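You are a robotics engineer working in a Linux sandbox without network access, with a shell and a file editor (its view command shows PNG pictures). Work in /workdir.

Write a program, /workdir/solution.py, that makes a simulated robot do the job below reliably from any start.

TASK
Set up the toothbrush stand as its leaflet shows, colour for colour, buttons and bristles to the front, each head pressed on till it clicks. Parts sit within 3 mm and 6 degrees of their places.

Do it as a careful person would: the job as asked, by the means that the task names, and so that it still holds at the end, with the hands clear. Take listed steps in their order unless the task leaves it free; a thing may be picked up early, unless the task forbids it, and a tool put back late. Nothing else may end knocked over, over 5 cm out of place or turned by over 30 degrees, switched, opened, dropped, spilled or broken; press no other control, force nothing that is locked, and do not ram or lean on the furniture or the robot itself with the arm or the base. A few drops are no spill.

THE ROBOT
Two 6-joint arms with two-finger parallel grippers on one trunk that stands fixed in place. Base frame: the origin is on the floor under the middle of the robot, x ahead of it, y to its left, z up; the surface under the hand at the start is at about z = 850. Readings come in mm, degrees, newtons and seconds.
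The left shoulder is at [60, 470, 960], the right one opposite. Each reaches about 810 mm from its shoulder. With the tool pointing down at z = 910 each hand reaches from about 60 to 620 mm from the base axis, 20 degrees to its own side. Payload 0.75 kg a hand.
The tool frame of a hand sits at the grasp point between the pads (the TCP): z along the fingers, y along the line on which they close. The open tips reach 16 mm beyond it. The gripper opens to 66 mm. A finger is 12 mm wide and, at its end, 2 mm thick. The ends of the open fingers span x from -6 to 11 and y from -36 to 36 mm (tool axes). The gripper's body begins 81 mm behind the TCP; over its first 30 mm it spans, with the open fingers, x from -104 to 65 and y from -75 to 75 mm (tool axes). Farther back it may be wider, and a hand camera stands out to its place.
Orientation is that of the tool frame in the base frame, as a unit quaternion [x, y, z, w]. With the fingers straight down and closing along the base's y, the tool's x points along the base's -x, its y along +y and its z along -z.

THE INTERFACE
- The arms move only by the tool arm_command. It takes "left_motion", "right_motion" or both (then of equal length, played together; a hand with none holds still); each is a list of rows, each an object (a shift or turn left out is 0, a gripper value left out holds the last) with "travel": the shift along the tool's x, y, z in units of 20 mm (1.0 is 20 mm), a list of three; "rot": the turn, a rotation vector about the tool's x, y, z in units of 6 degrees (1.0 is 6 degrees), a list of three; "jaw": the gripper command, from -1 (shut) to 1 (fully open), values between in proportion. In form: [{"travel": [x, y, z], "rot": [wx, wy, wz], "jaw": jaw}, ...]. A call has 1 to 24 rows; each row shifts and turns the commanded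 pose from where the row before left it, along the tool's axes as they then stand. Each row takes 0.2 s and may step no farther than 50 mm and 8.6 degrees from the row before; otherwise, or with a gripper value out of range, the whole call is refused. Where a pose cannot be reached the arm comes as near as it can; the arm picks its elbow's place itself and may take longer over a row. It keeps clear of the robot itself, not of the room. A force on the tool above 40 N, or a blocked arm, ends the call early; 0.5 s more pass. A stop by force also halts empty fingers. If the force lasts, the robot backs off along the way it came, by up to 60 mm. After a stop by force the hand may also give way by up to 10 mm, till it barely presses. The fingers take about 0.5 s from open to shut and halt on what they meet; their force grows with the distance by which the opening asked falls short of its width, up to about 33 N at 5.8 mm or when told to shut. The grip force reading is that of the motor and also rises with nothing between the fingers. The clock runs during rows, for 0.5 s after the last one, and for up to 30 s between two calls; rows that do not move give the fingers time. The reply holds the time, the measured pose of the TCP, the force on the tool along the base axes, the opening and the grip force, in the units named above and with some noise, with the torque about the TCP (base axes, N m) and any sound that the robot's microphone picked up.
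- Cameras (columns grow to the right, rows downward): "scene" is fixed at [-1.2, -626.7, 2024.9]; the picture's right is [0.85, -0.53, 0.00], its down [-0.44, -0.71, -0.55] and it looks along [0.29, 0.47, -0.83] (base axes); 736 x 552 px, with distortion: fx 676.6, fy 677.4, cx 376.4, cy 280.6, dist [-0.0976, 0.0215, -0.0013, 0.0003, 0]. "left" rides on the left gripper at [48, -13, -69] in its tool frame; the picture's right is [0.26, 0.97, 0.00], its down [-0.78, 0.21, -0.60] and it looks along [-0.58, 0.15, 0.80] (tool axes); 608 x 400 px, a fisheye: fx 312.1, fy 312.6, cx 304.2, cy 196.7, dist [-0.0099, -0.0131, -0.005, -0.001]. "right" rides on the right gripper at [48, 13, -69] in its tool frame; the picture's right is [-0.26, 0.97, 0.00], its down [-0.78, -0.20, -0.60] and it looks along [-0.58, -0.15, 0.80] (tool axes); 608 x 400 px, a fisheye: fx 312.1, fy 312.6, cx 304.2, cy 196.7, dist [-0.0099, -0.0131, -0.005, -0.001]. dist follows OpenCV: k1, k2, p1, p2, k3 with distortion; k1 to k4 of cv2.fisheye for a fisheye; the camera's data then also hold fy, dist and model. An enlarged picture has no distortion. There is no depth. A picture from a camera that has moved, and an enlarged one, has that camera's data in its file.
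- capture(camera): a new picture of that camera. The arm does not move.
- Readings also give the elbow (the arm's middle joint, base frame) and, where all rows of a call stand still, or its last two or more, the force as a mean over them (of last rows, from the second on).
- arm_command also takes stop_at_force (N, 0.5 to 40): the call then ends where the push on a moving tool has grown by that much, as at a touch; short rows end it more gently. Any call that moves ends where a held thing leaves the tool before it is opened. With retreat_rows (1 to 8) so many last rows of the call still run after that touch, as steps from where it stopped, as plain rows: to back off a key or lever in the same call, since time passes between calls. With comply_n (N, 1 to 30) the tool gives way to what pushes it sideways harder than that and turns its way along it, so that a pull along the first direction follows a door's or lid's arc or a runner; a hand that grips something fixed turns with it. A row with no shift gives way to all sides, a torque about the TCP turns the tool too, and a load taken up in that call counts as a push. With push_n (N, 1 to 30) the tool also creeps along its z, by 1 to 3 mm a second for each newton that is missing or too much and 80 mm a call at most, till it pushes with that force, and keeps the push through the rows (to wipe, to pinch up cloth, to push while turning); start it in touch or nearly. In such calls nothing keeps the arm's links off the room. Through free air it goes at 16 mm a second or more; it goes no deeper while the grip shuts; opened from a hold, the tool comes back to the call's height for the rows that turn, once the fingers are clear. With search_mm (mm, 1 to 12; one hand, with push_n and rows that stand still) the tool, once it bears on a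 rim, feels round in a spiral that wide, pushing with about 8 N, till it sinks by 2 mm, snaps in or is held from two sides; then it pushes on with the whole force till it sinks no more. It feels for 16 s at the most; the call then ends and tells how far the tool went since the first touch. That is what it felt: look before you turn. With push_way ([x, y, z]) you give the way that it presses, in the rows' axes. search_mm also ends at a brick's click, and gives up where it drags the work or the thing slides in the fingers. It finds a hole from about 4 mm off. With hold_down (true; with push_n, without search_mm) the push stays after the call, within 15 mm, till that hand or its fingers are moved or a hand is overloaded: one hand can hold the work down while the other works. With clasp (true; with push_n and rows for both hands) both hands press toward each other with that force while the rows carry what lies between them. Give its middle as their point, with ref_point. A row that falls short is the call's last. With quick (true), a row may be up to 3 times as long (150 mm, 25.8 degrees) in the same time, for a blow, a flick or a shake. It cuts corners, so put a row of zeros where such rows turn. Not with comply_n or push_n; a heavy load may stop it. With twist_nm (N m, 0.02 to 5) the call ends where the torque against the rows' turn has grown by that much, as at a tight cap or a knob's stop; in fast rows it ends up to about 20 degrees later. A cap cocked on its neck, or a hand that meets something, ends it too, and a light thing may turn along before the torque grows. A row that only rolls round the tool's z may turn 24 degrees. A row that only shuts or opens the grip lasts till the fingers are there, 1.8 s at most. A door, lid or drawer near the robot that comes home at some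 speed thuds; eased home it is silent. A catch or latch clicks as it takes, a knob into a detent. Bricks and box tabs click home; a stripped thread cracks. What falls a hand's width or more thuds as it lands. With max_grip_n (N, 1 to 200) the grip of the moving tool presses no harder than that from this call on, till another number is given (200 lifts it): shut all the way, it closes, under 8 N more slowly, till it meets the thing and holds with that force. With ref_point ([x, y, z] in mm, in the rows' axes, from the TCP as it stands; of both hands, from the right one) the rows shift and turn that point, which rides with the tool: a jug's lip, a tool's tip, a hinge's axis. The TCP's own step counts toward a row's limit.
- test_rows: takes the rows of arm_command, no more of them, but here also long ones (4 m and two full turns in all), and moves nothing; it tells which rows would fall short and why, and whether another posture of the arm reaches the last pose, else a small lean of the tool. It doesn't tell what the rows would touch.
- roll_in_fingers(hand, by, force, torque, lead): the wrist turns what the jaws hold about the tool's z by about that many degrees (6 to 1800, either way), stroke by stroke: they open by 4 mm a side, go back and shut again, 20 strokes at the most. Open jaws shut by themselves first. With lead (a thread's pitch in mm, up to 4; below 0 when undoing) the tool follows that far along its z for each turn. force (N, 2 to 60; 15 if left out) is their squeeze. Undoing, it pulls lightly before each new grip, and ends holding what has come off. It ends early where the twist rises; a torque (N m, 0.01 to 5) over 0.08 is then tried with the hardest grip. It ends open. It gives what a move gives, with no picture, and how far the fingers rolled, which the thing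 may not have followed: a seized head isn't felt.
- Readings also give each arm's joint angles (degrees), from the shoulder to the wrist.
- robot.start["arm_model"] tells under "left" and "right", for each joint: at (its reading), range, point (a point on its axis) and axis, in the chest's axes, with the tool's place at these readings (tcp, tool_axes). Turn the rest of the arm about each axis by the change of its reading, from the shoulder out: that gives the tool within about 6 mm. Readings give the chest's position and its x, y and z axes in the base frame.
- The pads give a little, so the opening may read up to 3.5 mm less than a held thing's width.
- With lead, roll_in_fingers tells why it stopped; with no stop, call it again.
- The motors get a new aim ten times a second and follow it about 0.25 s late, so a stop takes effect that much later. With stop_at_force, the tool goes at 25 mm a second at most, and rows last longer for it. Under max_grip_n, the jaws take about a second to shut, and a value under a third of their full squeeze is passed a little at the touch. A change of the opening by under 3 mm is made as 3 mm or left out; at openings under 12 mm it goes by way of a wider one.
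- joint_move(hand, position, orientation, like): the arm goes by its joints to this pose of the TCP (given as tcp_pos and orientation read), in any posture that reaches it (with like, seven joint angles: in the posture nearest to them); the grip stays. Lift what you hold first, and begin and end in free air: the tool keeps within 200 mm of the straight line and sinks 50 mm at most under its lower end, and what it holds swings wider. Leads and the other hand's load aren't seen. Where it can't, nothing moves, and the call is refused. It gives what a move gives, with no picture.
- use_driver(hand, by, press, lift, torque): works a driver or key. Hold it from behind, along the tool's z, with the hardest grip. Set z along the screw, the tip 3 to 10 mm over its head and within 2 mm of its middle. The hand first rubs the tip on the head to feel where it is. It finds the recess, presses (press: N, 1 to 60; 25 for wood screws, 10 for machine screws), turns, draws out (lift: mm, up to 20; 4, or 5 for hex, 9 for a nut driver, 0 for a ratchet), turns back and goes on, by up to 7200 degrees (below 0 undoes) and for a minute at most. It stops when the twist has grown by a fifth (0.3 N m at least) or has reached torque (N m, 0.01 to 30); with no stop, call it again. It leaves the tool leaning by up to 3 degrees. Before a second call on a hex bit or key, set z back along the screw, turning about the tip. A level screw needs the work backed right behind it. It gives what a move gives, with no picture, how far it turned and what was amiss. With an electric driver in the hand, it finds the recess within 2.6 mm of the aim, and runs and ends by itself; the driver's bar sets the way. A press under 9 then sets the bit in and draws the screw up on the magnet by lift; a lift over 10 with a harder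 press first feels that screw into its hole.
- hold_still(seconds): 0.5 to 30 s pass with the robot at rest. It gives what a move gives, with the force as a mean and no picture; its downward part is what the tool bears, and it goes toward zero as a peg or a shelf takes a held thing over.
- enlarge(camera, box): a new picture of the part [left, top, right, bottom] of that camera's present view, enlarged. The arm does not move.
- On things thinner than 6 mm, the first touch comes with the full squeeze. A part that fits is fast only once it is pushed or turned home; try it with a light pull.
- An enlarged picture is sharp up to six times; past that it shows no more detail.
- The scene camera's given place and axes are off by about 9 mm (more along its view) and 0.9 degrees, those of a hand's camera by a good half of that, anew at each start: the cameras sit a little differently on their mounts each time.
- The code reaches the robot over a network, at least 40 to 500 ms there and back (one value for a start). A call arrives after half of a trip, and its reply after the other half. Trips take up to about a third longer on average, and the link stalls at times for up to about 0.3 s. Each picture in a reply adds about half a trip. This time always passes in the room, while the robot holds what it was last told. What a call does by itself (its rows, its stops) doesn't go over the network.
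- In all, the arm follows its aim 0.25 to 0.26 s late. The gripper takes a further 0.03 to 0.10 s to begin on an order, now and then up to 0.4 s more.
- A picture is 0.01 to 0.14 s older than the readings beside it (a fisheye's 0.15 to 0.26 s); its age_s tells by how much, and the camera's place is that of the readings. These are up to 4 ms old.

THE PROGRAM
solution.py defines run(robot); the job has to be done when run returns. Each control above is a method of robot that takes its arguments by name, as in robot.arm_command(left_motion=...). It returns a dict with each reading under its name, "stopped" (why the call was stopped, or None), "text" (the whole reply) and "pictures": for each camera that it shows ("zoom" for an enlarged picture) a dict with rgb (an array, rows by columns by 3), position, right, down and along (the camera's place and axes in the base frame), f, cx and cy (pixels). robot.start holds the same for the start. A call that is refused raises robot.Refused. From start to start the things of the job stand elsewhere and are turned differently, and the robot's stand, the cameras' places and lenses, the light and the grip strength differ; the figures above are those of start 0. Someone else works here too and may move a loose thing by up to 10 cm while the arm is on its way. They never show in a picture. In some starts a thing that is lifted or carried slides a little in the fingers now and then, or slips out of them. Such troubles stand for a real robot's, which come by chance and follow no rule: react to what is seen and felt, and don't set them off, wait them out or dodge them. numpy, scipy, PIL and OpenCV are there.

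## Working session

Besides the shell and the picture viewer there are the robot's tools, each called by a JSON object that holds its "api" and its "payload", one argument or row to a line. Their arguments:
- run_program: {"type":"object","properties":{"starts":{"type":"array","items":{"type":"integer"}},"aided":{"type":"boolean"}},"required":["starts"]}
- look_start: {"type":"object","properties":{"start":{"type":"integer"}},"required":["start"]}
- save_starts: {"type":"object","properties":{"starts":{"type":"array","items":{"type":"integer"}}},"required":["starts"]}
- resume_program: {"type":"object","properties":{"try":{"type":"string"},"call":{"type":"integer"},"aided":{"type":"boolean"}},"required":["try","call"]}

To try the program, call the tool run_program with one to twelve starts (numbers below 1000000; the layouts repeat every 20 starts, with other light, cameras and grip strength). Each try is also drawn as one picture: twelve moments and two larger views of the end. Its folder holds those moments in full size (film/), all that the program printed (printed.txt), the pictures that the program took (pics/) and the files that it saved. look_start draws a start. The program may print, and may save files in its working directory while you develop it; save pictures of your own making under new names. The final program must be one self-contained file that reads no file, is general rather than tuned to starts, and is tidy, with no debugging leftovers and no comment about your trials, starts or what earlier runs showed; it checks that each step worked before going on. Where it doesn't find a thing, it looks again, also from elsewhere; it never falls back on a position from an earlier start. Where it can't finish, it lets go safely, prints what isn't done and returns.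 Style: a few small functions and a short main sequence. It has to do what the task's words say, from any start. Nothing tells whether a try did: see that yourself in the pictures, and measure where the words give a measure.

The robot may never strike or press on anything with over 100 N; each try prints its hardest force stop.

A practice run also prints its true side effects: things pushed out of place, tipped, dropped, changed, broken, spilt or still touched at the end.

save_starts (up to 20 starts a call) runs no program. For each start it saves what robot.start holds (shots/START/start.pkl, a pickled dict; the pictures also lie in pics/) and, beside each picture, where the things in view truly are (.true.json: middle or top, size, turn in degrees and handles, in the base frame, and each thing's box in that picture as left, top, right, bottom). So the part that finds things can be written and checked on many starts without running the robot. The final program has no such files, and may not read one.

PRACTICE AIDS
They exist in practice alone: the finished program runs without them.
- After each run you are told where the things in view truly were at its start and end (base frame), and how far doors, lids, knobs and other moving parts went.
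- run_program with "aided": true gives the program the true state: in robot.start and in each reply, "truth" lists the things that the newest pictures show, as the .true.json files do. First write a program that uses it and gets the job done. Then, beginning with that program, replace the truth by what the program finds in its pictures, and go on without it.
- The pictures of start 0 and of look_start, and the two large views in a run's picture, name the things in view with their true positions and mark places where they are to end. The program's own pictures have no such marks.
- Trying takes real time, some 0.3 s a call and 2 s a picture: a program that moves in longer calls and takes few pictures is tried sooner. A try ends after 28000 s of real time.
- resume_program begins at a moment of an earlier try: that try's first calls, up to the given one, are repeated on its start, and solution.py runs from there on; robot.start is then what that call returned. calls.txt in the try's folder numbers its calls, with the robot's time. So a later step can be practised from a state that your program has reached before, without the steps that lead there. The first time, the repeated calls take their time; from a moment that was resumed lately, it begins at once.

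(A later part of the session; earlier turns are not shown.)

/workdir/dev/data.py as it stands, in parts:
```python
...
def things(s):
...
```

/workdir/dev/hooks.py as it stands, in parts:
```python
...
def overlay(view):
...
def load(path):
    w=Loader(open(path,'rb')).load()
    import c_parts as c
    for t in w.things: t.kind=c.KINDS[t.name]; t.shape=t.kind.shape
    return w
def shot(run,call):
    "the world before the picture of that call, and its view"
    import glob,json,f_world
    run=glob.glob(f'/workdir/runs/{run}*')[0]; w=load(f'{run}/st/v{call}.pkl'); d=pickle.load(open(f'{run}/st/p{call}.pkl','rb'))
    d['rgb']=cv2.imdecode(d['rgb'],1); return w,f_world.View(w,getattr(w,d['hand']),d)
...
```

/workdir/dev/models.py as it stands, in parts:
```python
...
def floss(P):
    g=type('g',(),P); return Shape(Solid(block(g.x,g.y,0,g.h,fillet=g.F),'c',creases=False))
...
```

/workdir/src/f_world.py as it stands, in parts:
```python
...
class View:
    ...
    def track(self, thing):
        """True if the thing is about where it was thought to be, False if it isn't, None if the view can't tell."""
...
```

```bash
cd /workdir; for d in runs/043*; do awk -v d=${d##*_} '/\] plan /{p=$3" "$4} /\] lower/{l2=l; l=$0} /\] rel/{r=$0} /AGAIN/{print d, p; print "    " substr(l2,1,150); print "    " substr(l,1,170)}' $d/log.txt; done | cut -c1-175
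```

```text
start40 floss right
    [1139] lower [ 5.8 -2.9 13.7] [ 3.7 -2.6 10.9] [ 2.1 -1.3  8.5]
    [1148] lower [ 1.2 -1.4  6.6] [ 1.3 -1.6  3.4] [-0.8  0.2  1.1] [-0.2  0.4  0.8] [0.7 0.9 0.5] [1.9 1.5 0.3] [2.4 1.8 0.3]
start46 black handle
    [378] lower [-1.5 -2.6 12.6] [-2.7 -1.1  3.5]
    [387] lower [-3.5 -0.3  4. ] [ 1.2 -0.1  4.8] [1.8 0.2 2.1] [1.9 0.8 0.3] [2.2 1.1 0.2] [2.1 1.3 0.3] [2.  1.6 0.1]
start46 head right
    [713] lower [-1.6 -2.5 13.3] [-1.1 -2.7 10.4] [-0.4 -3.2  6.2]
    [720] lower [-0.6 -4.2  0.7] [ 1.  -2.8  0. ] [ 2.4 -0.1  0.3] [2.5 0.8 0.4] [0.9 1.4 0.2]
start46 cover right
    [832] lower [-5.5 -5.3  9.4] [-3.1 -5.6  6.4]
    [841] lower [ 0.2 -3.   4.1] [ 1.4 -0.3  4.9] [ 3.6  0.6 -0.7] [ 1.7  1.  -0.7] [ 0.1  1.3 -0.6] [-1.   1.6 -0.8] [-1.3  2.1 -0.8]
start46 cover right
    [849] lower [-6.4 -3.  12.8] [-4.3 -2.7 14.1] [-3.  -1.   8.6]
    [859] lower [-2.6 -0.6  7.5] [-1.6 -0.4  5. ] [-0.5 -0.8  2.1] [ 0.1 -0.7  1.9] [ 1.3  0.6 -0.9] [ 1.2  1.6 -1. ] [ 0.2  2.4 -1. ] [-0.8  2.9 -1.3]
start46 cover right
    [915] lower [-9.7 -1.9 15.5] [-8.4 -2.2 16.6] [-4.7 -2.  14.6] [-3.  -2.4 11.8] [-1.4 -2.2 -0.6]
    [921] lower [-0.5 -2.1 -0.2] [-0.3 -1.8 -0.1] [ 0.4 -0.2 -0.3] [ 0.4  0.2 -0.3]
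start46 cover right
    [929] lower [-8.5 -1.6 12.8] [-5.7 -2.6 11.5] [-3.9 -2.9  8. ]
    [939] lower [-2.  -3.1  7.8] [-0.8 -1.6  7.2] [ 1.2 -1.5  1.7] [ 2.4 -0.6 -0.8] [ 0.9 -0.4 -1. ] [-0.4  0.2 -1.2] [-0.1  0.4 -1.2] [ 0.   0.9 -1.7]
start49 cover right
    [902] lower [-3.5 -2.6 11. ] [-2.8 -2.4  8. ]
    [915] lower [-2.6 -1.7  8.2] [-2.5 -1.7  4.6] [-2.1 -1.   4.2] [-1.5 -0.1  4.2] [-0.8  0.2  4.1] [0.5 0.9 2.4] [ 2.  -1.   0.4] [ 0.9 -0.7  0.2] [ 0.8 -0.3  0.1] [ 1.1 -0
start49 cover right
    [924] lower [-5.2 -1.4 13.4] [-4.5 -1.6 13.8] [-2.6 -1.3 13.2] [-1.9 -1.2  7.3]
    [933] lower [-1.5 -1.4  3.3] [-1.2 -0.7  2.4] [-0.3  0.3  1.5] [ 1.3 -0.8 -0.2] [ 1.5 -0.9 -0.3] [ 0.3 -0.4 -0.4] [ 0.4 -0.5 -0.5]
start49 cover right
    [940] lower [-4.2 -1.7 12.1] [-3.4 -0.7  8.7]
    [950] lower [-2.7 -1.   8.3] [-1.6 -0.6  6.5] [-1.2 -0.7  2.7] [-0.7 -0.4  1.4] [-0.6 -0.   0.2] [0.2 0.2 0.2] [ 1.  -0.1  0.2] [0.7 0.  0.1]
start49 cover right
    [958] lower [-5.3 -2.3 11.1] [-3.  -2.5  8.7]
    [966] lower [-2.4 -2.   5.8] [-1.2 -2.   1.1] [ 0.  -2.9  1.1] [ 0.1 -3.2  0.9] [-0.2 -2.6  0.8] [-0.3 -2.5  0.7]
start49 cover right
    [975] lower [-5.  -2.2 14.3] [-3.8 -1.6 13.1] [-3.  -1.2  9.1] [-1.6 -1.2  7.8]
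    [984] lower [-1.6 -1.   3.5] [-1.1  0.1  3.1] [-0.4  0.7  1.2] [ 0.2  0.7 -0.2] [ 1.7 -0.9 -0.2] [ 0.7 -0.8 -0.4] [ 0.3 -0.8 -0.4]
start49 cover right
    [992] lower [-5.6 -3.4 11.7] [-3.5 -3.3  9.8] [-2.4 -3.7  8.3]
    [1000] lower [-1.3 -2.6  5.7] [-0.  -0.5  2.4] [ 0.5 -0.5  0.8] [ 1.2 -2.   0.6] [ 0.9 -1.3  0.5] [ 0.1 -0.6  0.6]
start49 cover right
    [1007] lower [-4.8 -2.2 11.2] [-3.8 -1.4  8. ]
    [1017] lower [-2.8 -1.   9.5] [-2.5 -0.9  9.5] [-1.6 -0.6  8.3] [-1.2 -0.6  2.1] [-0.5 -0.7  0.5] [ 0.  -0.5  0.5] [ 0.6 -0.2  0.6] [ 0.5 -0.4  0.5]
start49 cover right
    [1078] lower [-6.  -0.2 11.6] [-5.4 -0.2 12.2] [-3.4 -0.1 12.5] [-1.7 -0.9  9.3] [-1.3 -1.4  3. ]
    [1085] lower [-1.6 -1.8  1.6] [-0.7 -2.1  0.7] [-0.3 -2.4  0.3] [ 0.8 -3.6  0.1] [ 1.7 -3.1 -0.1]
start49 cover right
    [1090] lower
    [1098] lower [-5.1 -2.5  4.8] [-2.  -2.6  2. ] [-0.9 -2.5  1.1] [ 0.3 -0.3  1.4] [ 2.2 -1.3  1. ] [ 0.7 -0.4  0.7]
start49 cover right
    [1108] lower [-8.5 -3.3 13.5] [-6.4 -3.  13.5] [-3.6 -2.5 10.9] [-2.  -0.4 10. ] [-0.7 -0.4  5.2]
    [1115] lower [ 0.5 -0.2  1.6] [ 1.5 -0.5 -0.2] [ 1.6 -2.1 -0.5] [ 0.6 -0.5 -0.3] [ 0.4 -0.5 -0.3]
start49 cover right
    [1121] lower [-5.1 -3.   5.6]
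    [1129] lower [-2.  -0.6  2.5] [-0.7 -0.4  1.1] [0.5 0.4 1. ] [ 2.  -0.3  0.1] [ 1.1 -0.1  0.1] [ 0.9 -0.1  0.1]
start49 cover right
    [1139] lower [-6.2 -4.2 10.2] [-5.3 -2.3 12.8] [-4.2 -1.7 11.3] [-1.5 -0.9  9.3] [-0.3 -0.2  3.9]
    [1146] lower [ 0.3  0.9 -0.3] [ 1.7 -0.9 -0.8] [ 0.7 -1.3 -0.8] [ 0.3 -1.  -0.9] [-0.2 -1.1 -0.9]
start49 cover right
    [1155] lower [-5.6 -3.8 12. ] [-4.1 -1.8 12.4] [-2.9 -1.2 10.4] [-1.9 -1.1  6.9]
    [1163] lower [-1.1  0.7  2.2] [-0.1  0.9  0.3] [ 1.3 -0.3 -0.7] [ 1.6 -1.  -0.6] [-0.1 -0.8 -0.7] [-0.5 -0.8 -0.7]
start49 cover right
    [1172] lower [-5.3 -2.3 10.7] [-4.4 -1.5 11.1] [-3.1 -0.7 11.6] [-1.4 -0.4  6.2]
    [1181] lower [-1.3 -0.5  4.6] [-1.   0.1  2.7] [-0.3  0.1 -0.7] [ 0.8 -0.7 -0.8] [ 1.4 -1.9 -1. ] [ 0.8 -1.1 -1.1] [ 0.2 -0.3 -1.2]
start49 cover right
    [1246] lower [-7.  -0.6 10.2] [-3.8 -1.   8.2]
    [1256] lower [-2.  -2.1  5. ] [ 0.1 -2.3  4.8] [ 1.7 -2.4  3.3] [ 3.3 -1.3 -0.7] [ 1.4 -1.1 -0.7] [ 0.  -0.2 -0.7] [-0.2  0.  -0.8] [-0.8  0.4 -0.6]
start49 cover right
    [1264] lower [-5.6 -1.4 13.1] [-3.6 -1.8  9.7] [-1.2 -2.3  6.7]
    [1272] lower [-0.3 -2.8  2. ] [ 1.4 -2.5 -0.2] [ 2.1 -1.3 -0.1] [ 0.5 -1.2 -0.1] [ 0.3 -0.4 -0.1] [-0.6  0.5 -0.4]
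start49 cover right
    [1279] lower [-5.2 -3.1 11. ] [-2.6 -1.9  8.6]
    [1287] lower [-0.5 -0.2  6.8] [ 0.  -0.2  1. ] [1.3 0.7 0.3] [0.3 1.3 0.4] [-0.8  2.   0.6] [-0.5  2.1  0.5]
start49 cover right
    [1295] lower [-4.5 -4.6 12.9] [-3.2 -3.3 11.7] [-2.7 -2.4  5.6]
    [1304] lower [-1.7 -0.9  4.8] [-0.4 -0.3  2.8] [0.8 0.3 0.5] [1.6 2.4 0.6] [0.  3.  0.4] [-0.5  3.3  0.4] [-0.5  3.4  0.3]
start49 cover right
    [1312] lower [-5.4 -4.1 13.8] [-3.6 -3.6 12.6] [-3.  -1.2  7.6]
    [1322] lower [-1.6 -0.3  5.7] [-1.1 -0.1  4.3] [-0.6 -0.1  3.2] [0.5 0.1 1.2] [2.  1.6 0.5] [0.1 2.  0.4] [0.1 2.4 0.4] [-0.2  2.9  0.4]
start49 cover right
    [1329] lower [-4.6 -2.4 11.2] [-3.5 -2.2  6.7]
    [1341] lower [-3.1  0.4  7.4] [-2.6  0.4  7.7] [-2.1  0.8  7.8] [-1.7  0.6  4.3] [-1.1  0.8  2. ] [-0.3  0.8  0.8] [1.1 1.1 0.1] [ 0.7  1.3 -0. ] [ 0.7  1.9 -0.3] [-0.6  
start49 cover right
    [1350] lower [-5.6 -2.6 14.8] [-4.  -2.5  9.1] [-2.9 -0.1  9.2] [-0.9 -0.3  4.4]
    [1357] lower [ 0.1 -1.   0.9] [ 1.  -0.3 -0.4] [ 1.8  0.8 -0.5] [ 0.4  1.3 -0.6] [-0.7  1.6 -0.4]
start49 cover right
    [1415] lower [-6.8  1.2  6. ]
    [1423] lower [-3.5 -0.4  3. ] [-1.5 -0.6  0.8] [-0.5 -0.9  0.8] [ 1.7 -1.   0.6] [ 3.3  0.1 -0.7] [ 1.5 -0.4 -0.9]
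start49 cover right
    [1430] lower [-7.4  1.   9.7] [-4.   1.   1.7]
    [1436] lower [-1.7  1.   0.9] [0.  1.2 0.9] [1.9 1.6 0.6] [1.7 2.6 0.5]
start49 cover right
    [1443] lower [-7.7 -0.8 10.1] [-4.5 -0.2  4.9]
    [1450] lower [-1.4  1.5  0.4] [-0.4  1.6 -0. ] [ 1.9  2.  -0.1] [ 1.9  3.3 -0.1] [ 0.4  2.1 -0.2]
start49 cover right
    [1456] lower [-6.2 -2.2  7.3]
    [1463] lower [-2.5  0.5  1.5] [-1.   0.5  1.8] [1.  0.6 0.3] [2.7 1.3 0.2] [ 1.5  2.2 -0.1]
start49 cover right
    [1471] lower [-6.2 -4.  12.7] [-4.1 -2.6 12.3] [-3.  -2.7  7.9]
    [1480] lower [-1.6 -0.7  7.4] [-1.5 -0.4  4.8] [-1.  -0.7  1.9] [ 0.6 -0.2  0.3] [1.6 0.7 0.2] [0.3 1.4 0.4] [0.7 1.6 0.4]
start49 cover right
    [1489] lower [-5.6 -2.4 12.3] [-4.1 -2.5 12.3] [-2.8 -2.9  9.2] [-1.4 -3.2  6.8]
    [1497] lower [-1.1 -1.8  4.1] [-0.6 -1.2  1.1] [ 0.1  0.4 -0.3] [ 1.6  1.6 -0.3] [ 0.3  2.3 -0.1] [-0.2  2.8 -0.1]
start49 cover right
    [1505] lower [-5.  -2.2 12.3] [-3.8 -1.5 12.5] [-2.2 -1.7  8.6]
    [1514] lower [-1.4 -0.5  5.5] [-0.5 -0.8  3.1] [ 0.5 -0.2 -0.4] [ 2.3  0.9 -0.7] [ 0.7  1.4 -0.8] [-0.3  2.2 -0.3] [-0.7  2.4 -0.7]
start49 cover right
    [1578] lower [-6.1  1.1  9.2] [-3.1  0.5  0.3]
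    [1584] lower [-1.7  0.4 -0. ] [ 0.2  0.2 -0.1] [ 1.2 -0.5 -0.1] [ 2.3  0.6 -0.1]
start49 cover right
    [1592] lower [-4.  -2.1 14.2] [-2.3 -1.8 11.9] [-2.  -0.1  7.7]
    [1601] lower [-0.2 -0.1  3.8] [0.4 0.3 1. ] [ 0.8  1.1 -0.9] [ 1.4  1.9 -1.2] [ 0.9  2.2 -1.1] [-0.9  2.5 -1. ] [-0.5  1.2 -1.2]
start49 cover right
    [1609] lower [-3.6 -2.2 15.1] [-2.7 -1.7 10.6] [-1.7 -1.6  6.7]
    [1618] lower [-0.8  0.2  3.5] [-0.8  0.2  1.2] [ 0.4  0.8 -1.1] [ 1.8  1.6 -1.2] [ 2.   2.1 -1.2] [ 0.2  2.8 -1. ] [-0.6  2.  -1. ]
start49 cover right
    [1625] lower [-3.4 -2.1 11.7] [-1.9 -2.6  6.9]
    [1633] lower [-0.7  0.   2.5] [-0.7  0.3  0.5] [-0.6  0.8 -1.1] [ 0.4  1.1 -1.2] [ 1.5  2.1 -1.2] [ 0.9  2.6 -1.3]
start49 cover right
    [1641] lower [-3.1 -1.9 16. ] [-2.8 -1.2 11.5] [-2.5 -0.8  8.3]
    [1649] lower [-1.6  0.5  3.2] [-0.1  0.4  0.5] [ 0.7  0.5 -1.1] [ 1.3  1.7 -0.7] [ 1.   2.3 -0.7] [-0.1  2.5 -0.7]
start49 cover right
    [1657] lower [-4.3 -2.1 12.7] [-2.5 -1.2  9.5] [-1.5 -0.7  5. ]
    [1664] lower [-0.1  0.6  1.5] [ 0.8  0.9 -0.4] [ 2.   2.2 -0.3] [ 0.6  2.9 -0.6] [ 0.2  2.  -0.5]
start49 cover right
    [1673] lower [-3.2 -2.6 17.2] [-3.1 -1.6 13.2] [-2.1 -0.8  9.9] [-0.9 -0.4  6.2]
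    [1681] lower [-0.7  0.9  2.8] [-0.4  1.2  0.1] [ 0.5  1.7 -0. ] [ 1.5  2.8 -0.1] [1.1 2.4 0.2] [ 0.7  1.5 -0.3]
start49 cover right
    [1742] lower [-9.8  1.2 13.1] [-6.8 -0.  10.9] [-4.1 -1.1  7.5]
    [1751] lower [-1.4 -2.   6. ] [-0.1 -1.9  6.5] [ 1.2 -2.3  0.6] [ 1.6 -1.4  0.4] [ 0.9 -1.5  0.5] [ 0.6 -1.4  0.5] [-0.9 -0.6  0.4]
start49 cover right
    [1758] lower [-7.9 -1.   9. ] [-2.5 -0.6  5.1]
    [1767] lower [-1.3  0.3  5.8] [0.2 0.3 4.4] [1.9 0.5 0.4] [2.5 1.1 0.4] [-0.   1.9  0.5] [-0.4  2.3  0.2] [-0.1  2.4  0.1]
start49 cover right
    [1772] lower
    [1780] lower [-5.3 -1.9  2.2] [-2.5 -2.   1. ] [-0.7 -2.1  0.8] [ 1.1 -2.3 -0.4] [ 2.4 -0.6 -0.5] [ 1.1 -0.7 -0.7]
start49 cover right
    [1788] lower [-7.3 -3.1 11.8] [-5.7 -2.9 11.6] [-2.9 -3.1  8.9]
    [1796] lower [-0.6 -0.4  8.1] [ 0.4 -0.5  0.3] [0.6 0.3 0.2] [0.5 0.5 0.4] [-0.4  0.7  0.3] [-0.5  1.   0.3]
start49 cover right
    [1805] lower [-7.4 -1.8 14.4] [-4.9 -2.1 15.3] [-3.9 -2.3 12.5] [-2.6 -2.7  6.7]
    [1813] lower [-1.  -1.8  6.1] [-0.4 -2.   0.8] [ 1.2 -0.9 -0.3] [ 1.3 -0.4 -0.3] [ 0.1  0.1 -0.5] [-0.2  0.2 -0.6]
start49 cover right
    [1821] lower [-5.7 -2.9 11.5] [-3.8 -3.3 12.2] [-2.7 -2.4  7.4]
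    [1831] lower [-2.1 -1.   5.1] [-1.2 -0.3  3.5] [-0.5 -0.2  3.6] [0.4 0.8 0.8] [ 2.2  1.6 -0.1] [ 0.8  2.2 -0.1] [-0.5  2.2  0. ] [-0.5  2.2  0. ]
start49 cover right
    [1838] lower [-5.6 -4.2  9.1] [-3.  -1.8  6.8]
    [1847] lower [-0.7  0.   5. ] [-0.2  0.2  2.5] [1.8 1.  0.4] [1.3 1.5 0.3] [0.5 1.1 0.1] [-0.3  1.5  0.2] [ 0.1  1.7 -0. ]
start49 cover right
    [1859] lower [ 4.3 -4.4 10. ] [ 2.6 -2.3  7. ]
    [1867] lower [-0.1 -0.9  4.8] [-1.1 -0.4  2.3] [-0.7 -0.2  2.2] [ 0.5 -0.2  1.8] [1.5 0.1 1.4] [2.5 0.4 0.5]
start51 cover right
    [771] lower [-7.3 -2.2 11.2] [-4.7 -2.3 14.7] [-1.7 -2.4 10.6] [-0.2 -2.   1.8]
    [777] lower [-0.1 -2.   0.2] [ 0.4 -1.   0.1] [0.8 0.  0.1] [-1.   0.5 -0.1]
start51 cover right
    [785] lower [-5.2 -2.7 12.9] [-3.8 -3.  10.5] [-1.7 -3.   0.7]
    [791] lower [-0.5 -2.   0.2] [ 0.2 -1.6 -0. ] [-0.2 -0.3  0. ] [ 0.1 -0.  -0.1]
start51 cover right
    [797] lower [-5.5 -2.   6.7]
    [806] lower [-1.7 -2.8  5.2] [-0.6 -3.2  4.4] [ 2.5 -2.7 -0.3] [ 1.7 -1.3 -0.5] [-0.   0.5 -0.6] [ 0.2  1.1 -0.6] [-0.7  1.6 -0.8]
start51 cover right
    [910] lower [-7.7 -0.2 13. ] [-6.8 -1.3 13.6] [-4.5 -1.6 13.7] [-2.4 -1.7 10.4] [-1.5 -1.8  6.5]
    [918] lower [ 0.  -2.5  3.9] [ 0.7 -2.7 -0.9] [ 2.3 -1.9 -1. ] [ 1.4 -0.8 -0.7] [ 0.4 -0.8 -1. ] [ 0.9 -0.2 -1.2]
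start52 cover right
    [813] lower [-4.5 -4.2 12.4] [-3.  -4.4 12.1] [-0.9 -3.6  3.2]
    [820] lower [ 0.5 -1.7 -0.4] [ 0.2 -1.  -0.5] [-0.2 -0.6 -0.4] [ 0.5 -0.1 -0.4] [-0.4  0.7 -0.5]
start52 cover right
    [827] lower [-5.7 -1.7 10.9] [-3.8 -1.4  6.4]
    [835] lower [-0.3 -1.6  8.8] [ 1.  -0.2  0.4] [ 0.5 -0.   0.2] [0.1 0.8 0.4] [-0.2  1.   0.1] [0.2 1.2 0.1]
start52 cover right
    [855] lower [-14.3  -0.4  10.7] [-14.3  -0.4  10.7] [-13.5  -0.8   8.4] [-11.7  -0.6   4.9] [-9.2 -1.3  3.2] [-7.  -1.7  3.2] [-4.2 -0.5  2.8] [-3.7 -
    [856] lower [0.6 2.5 2.9]
start52 cover right
    [1011] lower [-5.6 -1.  12.8] [-3.3 -1.1 11. ] [-2.8 -1.2  5.9]
    [1019] lower [-2.  -1.8  3.6] [-0.9 -1.7  1.1] [-0.3 -1.8 -0.6] [ 0.1 -1.8 -0.6] [ 0.2 -0.9 -0.7] [ 0.1  0.3 -0.8]
start52 cover right
    [1026] lower [-5.5 -1.7 12.5] [-3.8 -1.9  8.4]
    [1036] lower [-2.7 -1.4  6.6] [-2.  -1.3  4.4] [-1.  -1.4  4.3] [ 0.7 -1.6  1.3] [ 0.3 -1.3 -1. ] [ 1.2 -0.1 -0.6] [-0.2 -0.2 -0.5] [ 0.6 -0.2 -0.4]
start52 floss right
    [1265] lower [ 4.6 -5.8  6.5]
    [1272] lower [ 1.6 -3.   1.7] [ 1.4 -0.9  0.8] [ 1.  -0.6  0. ] [ 1.2 -0.2 -0.1] [ 1.5  0.1 -0.1]
start52 floss right
    [1279] lower [ 4.2 -3.8 10.4] [ 4.2 -4.   8.8]
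    [1287] lower [ 1.2 -3.6  0.9] [ 0.5 -1.4 -0.3] [ 0.6 -0.3 -0.9] [ 0.5 -0.  -1.7] [ 0.9  0.6 -1.5] [ 1.6  0.6 -1.6]
start52 floss right
    [1294] lower [ 3.3 -2.  11.9] [ 1.3 -2.3  7. ]
    [1302] lower [-0.3 -1.9  2.4] [ 0.2 -1.3 -0.1] [ 0.9 -0.6 -0. ] [ 1.2 -0.4 -0.1] [ 1.6  0.1 -0.4] [ 2.1  0.9 -0.6]
start54 black handle
    [412] lower [-2.2 -1.1  7.1] [-0.8 -0.8  7.1] [-0.1 -0.4  4.5] [ 0.5 -0.4  4.3] [-0.7 -0.2 -0.8] [ 0.6 -0.2 -1.6] [-0.2  0.2 -5. ]
    [416] lower [ 0.2  0.3 -7.8] [ 0.9  1.2 -8.6] [ 1.9  2.5 -8.7] [ 2.4  3.4 -8.7]
start54 black handle
    [431] lower [-2.  -3.4  2.6] [-0.1 -3.1  1.1] [ 0.9 -0.9  0.1] [ 0.6 -0.7 -3.5]
    [435] lower [ 0.3 -0.2 -7.4] [ -0.1   0.1 -10.5] [  0.5   0.1 -14. ] [  0.8   0.1 -17.4]
start54 black handle
    [445] lower [-1.6 -2.3 14.8] [ 0.4 -2.7 11.6] [ 0.6 -3.1  7.9]
    [453] lower [-0.7 -2.5  2.8] [-0.4 -2.5  0.8] [ 0.9 -0.   0.4] [2.3 2.5 0.1] [ 2.2  3.3 -0.2] [ 2.   4.  -0.1]
start54 cover right
    [991] lower [-2.3 -3.7 12.6] [-1.9 -2.3  8.4]
    [1003] lower [-2.6 -1.   7. ] [-2.1 -0.9  6.6] [-1.8 -0.1  6.5] [-1.2  0.1  5.5] [-0.5  0.4  3.5] [-0.2  0.3  2. ] [0.1 0.4 0.7] [ 1.  -0.4  0.7] [0.1 0.  0.5] [0.1 0.3 0
start54 cover right
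    [1010] lower [-1.6 -2.8  9.5] [-1.5 -2.1  4.9]
    [1018] lower [-0.4 -0.4  3.5] [ 0.  -0.5  1.2] [-0.2 -0.5  1.2] [-0.6  0.1  1.3] [-0.1 -0.2  1.3] [-0.1 -0.1  1.3]
start54 cover right
    [1025] lower [-2.8 -1.3 10.4] [-2.6 -1.4  6.3]
    [1036] lower [-1.5 -0.5  6.8] [-1.  -0.4  4.9] [-0.8 -0.4  3. ] [-0.4 -0.3  2.5] [0.1 0.1 1.1] [ 0.1 -0.3  1.1] [-0.  -0.4  1.2] [ 0.2 -0.5  1.2] [-0.4 -0.7  0.8]
start54 cover right
    [1056] lower [-1.9 -1.7  5. ] [-1.6 -2.2  4.4] [-1.2 -0.1  4.7] [-0.5  1.   2.7] [0.2 1.2 1.4] [ 1.5 -0.1  0.9] [ 1.3 -0.1  0.7] [ 0.2 -0.1 -0.3] [-0.
    [1063] lower [-0.9 -0.3 -5.8] [-0.5 -0.1 -9.5] [ -0.6   0.4 -13.1] [ -0.3   0.4 -16.7] [  0.5  -0.4 -17.3] [  1.1  -0.8 -19.2] [  0.7  -1.4 -20.4]
start54 cover right
    [1087] lower [-1.  -5.9  4.9] [-1.1 -4.3  5.1] [-0.4 -2.4  5.3] [ 0.  -1.   5.4] [-1.1 -0.1  5.1] [-0.4  0.3  4.8] [-0.1  0.3  4.1] [-0.2  0.3  2.7] [
    [1090] lower [-0.  -0.1 -6.7] [ -0.7   2.3 -18.6] [ -0.5   3.  -25.1]
start54 cover right
    [1101] lower
    [1101] lower
start54 cover right
    [1112] lower
    [1112] lower
start54 cover right
    [1171] lower [-3.7 -3.8 10.7] [-2.2 -3.3  7.9]
    [1182] lower [-3.9 -1.9  7.4] [-3.1 -0.9  7.8] [-2.  -0.6  8.4] [-1.  -0.6  6.9] [-0.7 -0.6  1. ] [0.7 0.6 1.1] [-0.1  0.9  1.1] [0.3 1.5 1.2] [-0.5  2.2  1. ]
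start54 cover right
    [1190] lower [-4.7 -3.9 11.5] [-3.4 -1.7 12.5] [-2.4 -0.3  6.7]
    [1199] lower [-2.   0.4  6. ] [-1.3  0.6  5. ] [-0.6  0.8  1.1] [0.5 1.8 1. ] [0.7 2.4 1. ] [-0.2  1.6  0.7] [-1.3  1.5  0.7]
start54 cover right
    [1206] lower [-3.7 -3.3  9.3] [-2.6 -3.4  8.2]
    [1214] lower [-1.1 -3.1  7.3] [-1.  -1.7  1.3] [-0.5 -1.5  1.1] [ 0.4 -0.4  0.4] [-0.3  0.4  0.6] [-0.4  0.8  0.8]
start54 cover right
    [1221] lower [-4.4 -3.5 15.5] [-3.6 -2.3  7.2]
    [1231] lower [-2.7 -1.1  6.7] [-1.5 -0.4  5.6] [-0.6 -0.2  2.5] [-0.   0.1  0.6] [1.8 2.2 0.6] [0.4 2.5 0.4] [-0.3  2.8  0.4] [-0.3  1.5  0.2]
start54 cover right
    [1239] lower [-4.2 -3.7 10.9] [-2.9 -3.9 10.4] [-1.1 -3.8  5.6]
    [1249] lower [-1.7 -0.9  3.6] [-0.9 -0.1  2.8] [-0.5 -0.   2.9] [0.5 0.3 0.2] [1.7 1.7 0.3] [0.8 2.3 0.4] [0.1 2.7 0.4] [-1.5  2.2  0.4]
start54 cover right
    [1257] lower [-4.4 -2.1 14.1] [-3.5 -2.2 10.3] [-2.4 -2.2  6.1]
    [1267] lower [-2.2 -1.8  5.5] [-1.  -1.5  5.2] [-0.8 -0.2  3. ] [-0.4  0.3  1.2] [1.5 1.2 1.2] [0.5 1.6 1.1] [-0.2  2.   0.7] [-0.4  2.4  0.7]
start54 cover right
    [1275] lower [-4.5 -2.4 14.5] [-3.3 -2.6  9. ] [-1.9 -2.4  7.5]
    [1284] lower [-1.4 -1.8  5.2] [-0.5 -1.8  4.1] [-0.3 -0.9  1.3] [0.7 0.1 0.1] [ 1.5  0.9 -0.1] [ 0.5  1.3 -0.2] [-0.6  2.  -0.1]
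start54 cover right
    [1339] lower
    [1350] lower [-3.4 -2.   7.3] [-2.4 -1.5  7.7] [-1.4 -0.1  4.5] [-0.5  0.1  3. ] [0.3 0.3 0.8] [1.2 1.5 0.5] [0.3 2.2 0.6] [-0.1  2.5  0.7] [-0.7  1.9  0.4]
start54 cover right
    [1357] lower [-3.4 -3.2 13.3] [-2.5 -3.4  5.2]
    [1366] lower [-1.7 -2.2  5.1] [-0.7 -1.   5.6] [-0.1 -0.3  0.1] [-0.4  0.2  0.1] [-0.8  0.5  0.2] [-0.8  0.7  0.2] [-0.5  1.3  0.3]
start54 cover right
    [1373] lower [-3.6 -3.7 10.1] [-2.9 -1.6  7.2]
    [1381] lower [-0.7  0.4  3.4] [-0.4  0.4  1. ] [1.2 1.6 0.1] [ 0.6  2.5 -0. ] [ 0.4  2.8 -0.1] [-0.4  2.1 -0.2]
start54 cover right
    [1389] lower [-4.1 -2.6 13.2] [-2.9 -2.7 11.5] [-1.4 -3.3  5.3]
    [1398] lower [-1.7 -1.1  5. ] [-0.8 -0.6  3.1] [-0.3 -0.7  1.6] [1.  1.3 0.8] [-0.   1.6  0.9] [-0.4  2.2  0.9] [-0.8  1.5  0.8]
start54 cover right
    [1405] lower [-3.5 -3.5  9.6] [-2.  -3.7  5.4]
    [1416] lower [-1.7 -1.3  3.9] [-1.3  0.3  4.6] [-0.8  0.3  3.4] [-0.   0.4  3.1] [0.8 0.4 0.6] [0.5 1.9 0.6] [-0.7  2.2  0.6] [-0.5  2.7  0.4] [-0.4  2.3  0.4]
start54 cover right
    [1424] lower [-4.6 -2.7 12.1] [-3.2 -1.8  9.8] [-2.3 -0.6  4.1]
    [1435] lower [-1.9 -0.   4.2] [-1.2  0.6  4.1] [-0.7  1.   3.5] [-0.4  1.1  3.2] [0.3 1.2 2. ] [1.5 2.5 0.7] [0.5 2.8 0.6] [0.1 2.2 0.6] [-0.4  1.4  0.4]
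start54 cover right
    [1443] lower [-5.6 -3.5 16.2] [-4.2 -3.7 14.1] [-2.8 -3.8  7.6]
    [1452] lower [-1.9 -3.3  4.4] [-0.5 -1.   3.2] [ 0.3 -1.2  1.7] [1.2 0.1 0.2] [2.1 2.3 0.2] [-0.   3.1  0.3] [-0.5  2.9  0.2]
start54 cover right
    [1474] lower [ 3.8 -2.4  6.5] [ 2.  -1.5  4.5] [ 0.7 -0.2  2.2] [ 0.2 -0.  -0.8] [-0.   0.1 -2.9] [-0.2 -0.1 -5.7]
    [1478] lower [-0.3 -0.  -9.3] [ -0.2   0.1 -12.8] [  0.2   0.1 -16.9] [  0.5   0.1 -19.3]
start54 cover right
    [1527] lower
    [1537] lower [-4.4 -2.4  8.4] [-3.5 -1.1 10.1] [-1.1 -1.   9.6] [-0.4 -1.   1. ] [1.2 0.2 0.8] [0.2 0.8 0.7] [-0.7  0.9  0.8] [-1.3  1.4  0.4]
start54 cover right
    [1544] lower [-2.5 -3.8  9.4] [-1.1 -3.2  4.4]
    [1552] lower [-0.6 -0.8  4.8] [ 0.6 -0.1  0.4] [1.3 0.9 0.5] [0.1 0.9 0.4] [-0.6  1.8  0.4] [-1.1  2.8  0.3]
start54 cover right
    [1559] lower [-3.3 -3.6 11.1] [-2.7 -0.2  6. ]
    [1569] lower [-2.6  0.4  6.4] [-1.7  0.3  6. ] [-0.8  0.8  5. ] [-0.4  1.1  0.3] [-0.6  1.7  0.3] [-0.5  1.8  0.3] [-0.2  0.9  0.3] [-0.8  0.9  0.3]
start54 cover right
    [1577] lower [-4.4 -3.7 11.5] [-2.6 -1.8 10.9] [-1.5 -1.3  3.7]
    [1586] lower [-1.6 -0.5  2.8] [-0.3 -0.5  2. ] [0.8 0.  0.3] [ 2.1  1.9 -0. ] [0.7 2.6 0.1] [-0.5  3.1 -0. ] [-0.5  2.5 -0.1]
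start54 cover right
    [1594] lower [-3.9 -3.   9.1] [-2.6 -3.2  9.6] [-1.1 -2.2  8. ]
    [1602] lower [-1.3 -1.4  3.4] [-0.2 -0.1  1.8] [0.4 0.8 0.2] [0.3 1.6 0.3] [-0.9  1.9  0.4] [-0.6  2.2  0.5]
start54 cover right
    [1609] lower [-3.8 -4.1 10.7] [-2.6 -1.6  8.8]
    [1617] lower [-1.9 -1.   6.7] [ 0.1 -0.1  0.6] [-1.3  0.3  0.6] [-0.5  0.7  0.6] [-0.7  1.3  0.7] [-0.6  1.7  0.9]
start54 cover right
    [1624] lower [-4.3 -2.2 11.7] [-2.9 -2.2  8.7]
    [1636] lower [-2.6 -2.   6.2] [-2.  -2.1  6.4] [-0.8 -1.5  5.5] [-0.4 -1.   4.4] [ 0.1 -0.4  2.4] [1.1 0.8 0.6] [0.1 1.3 0.4] [-0.4  1.7  0.6] [-0.1  2.2  0.3] [-0.9  2.5
start54 cover right
    [1689] lower
    [1698] lower [-1.9 -1.9  6.6] [-1.9 -1.1  6.7] [-1.2 -0.4  1.9] [ 0.  -0.1  0.7] [-0.1  0.3  0.7] [-0.5  0.6  0.5] [-0.7  1.3  0.5]
start54 cover right
    [1705] lower [-3.4 -4.2 10. ] [-2.5 -1.2  6.3]
    [1715] lower [-2.2 -0.6  4.3] [-1.5 -0.2  4.4] [-0.4 -0.1  5. ] [0.4 0.5 1. ] [0.3 1.  1. ] [-0.1  1.4  1. ] [-1.1  1.7  1. ] [-0.9  2.   0.8]
start54 cover right
    [1722] lower [-4.4 -3.5 11.5] [-2.3 -3.6  7.5]
    [1732] lower [-1.7 -2.6  4.4] [-1.1 -2.4  4. ] [-0.   0.   3.2] [0.6 0.3 0.6] [0.5 1.3 0.3] [-0.7  1.5  0.4] [-0.5  1.9  0.4] [-1.1  2.   0.4]
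start54 cover right
    [1742] lower [-4.4 -2.8  9. ] [-4.2 -2.   9.1] [-3.6 -0.7 10. ] [-2.  -0.4 10.4] [-0.8 -0.1  4.5]
    [1749] lower [-0.1  0.6  1.7] [0.5 1.6 0.2] [ 0.7  2.4 -0. ] [-0.2  2.4  0.1] [-0.1  2.1  0. ]
start54 cover right
    [1757] lower [-4.3 -4.6 11.7] [-2.6 -5.  10.6] [-1.5 -3.   4.3]
    [1766] lower [-0.5 -1.5  4.4] [-0.2  0.   3. ] [0.5 0.7 0.4] [0.2 1.  0.5] [-0.2  1.4  0.5] [-1.7  2.   0.6] [-1.3  1.9  0.6]
start54 cover right
    [1774] lower [-4.4 -3.8 13.9] [-3.4 -2.   9.4] [-2.7 -0.7  6. ]
    [1785] lower [-2.1  0.1  4.1] [-1.8  0.2  3.8] [-0.4  0.2  4.5] [0.1 0.4 1.8] [0.7 1.6 0.2] [ 0.5  2.5 -0. ] [-0.1  2.5 -0.2] [-0.4  1.9 -0.2] [ 0.2  1.3 -0.4]
start54 cover right
    [1793] lower [-4.5 -1.9 11.5] [-3.9 -2.  10.6] [-1.8 -2.2  7.6]
    [1802] lower [-2.  -2.1  7.8] [-1.4 -2.5  3.2] [-0.  -2.4  1.6] [ 1.3 -0.9  0.3] [ 0.4 -0.5  0.4] [ 0.4 -0.3  0.5] [-0.3  0.   0.4]
start55 floss right
    [974] lower [ 4.6 -1.4 11.6] [ 2.9 -0.9  8.1]
    [982] lower [ 1.3 -1.4  4.7] [ 0.6 -1.6  1.1] [ 1.2 -1.5  0. ] [ 2.6 -0.6  0.2] [ 2.8 -0.2  0.1] [ 2.8  0.2 -0.1]
start55 floss right
    [989] lower [ 5.7 -2.2 11.6] [ 3.  -1.1  7.7]
    [997] lower [ 1.7 -0.8  2.7] [ 0.5  0.6 -0. ] [-0.3  0.6 -1. ] [ 1.1  1.6 -1.2] [ 2.   1.9 -1.2] [ 2.6  2.4 -1.3]
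```

```bash
cd /workdir; python tmp/y9.py floss; cat > tmp/y10.py <<'E'
import os; os.environ['OMP_NUM_THREADS']=os.environ['OPENBLAS_NUM_THREADS']='1'
import sys; sys.path[:0]=['/workdir/dev']
from hooks import *
import k_main
D=[d for d in pickle.load(open('tmp/floss.pkl','rb')) if d['zoom'] and d['held']]
pick=[]
for r in('43_start40','43_start52','43_start55'): pick+=[d for d in D if d['run'].endswith(r)][:2]
ims=[]
for d in pick:
    w,v=shot(d['run'],d['call']); h=w.things[d['idx']]; v.track(h); v.track(w.base)
    v.picture.rgb=(255*(v.picture.rgb/255)**.6).astype(np.uint8)
    im=cv2.resize(overlay(v),(620,620),interpolation=cv2.INTER_AREA); ims.append(im)
cv2.imwrite('tmp/m.png',np.vstack([np.hstack(ims[i::2]) for i in range(2)]))
E
python tmp/y10.py
```

```text
235 131
```

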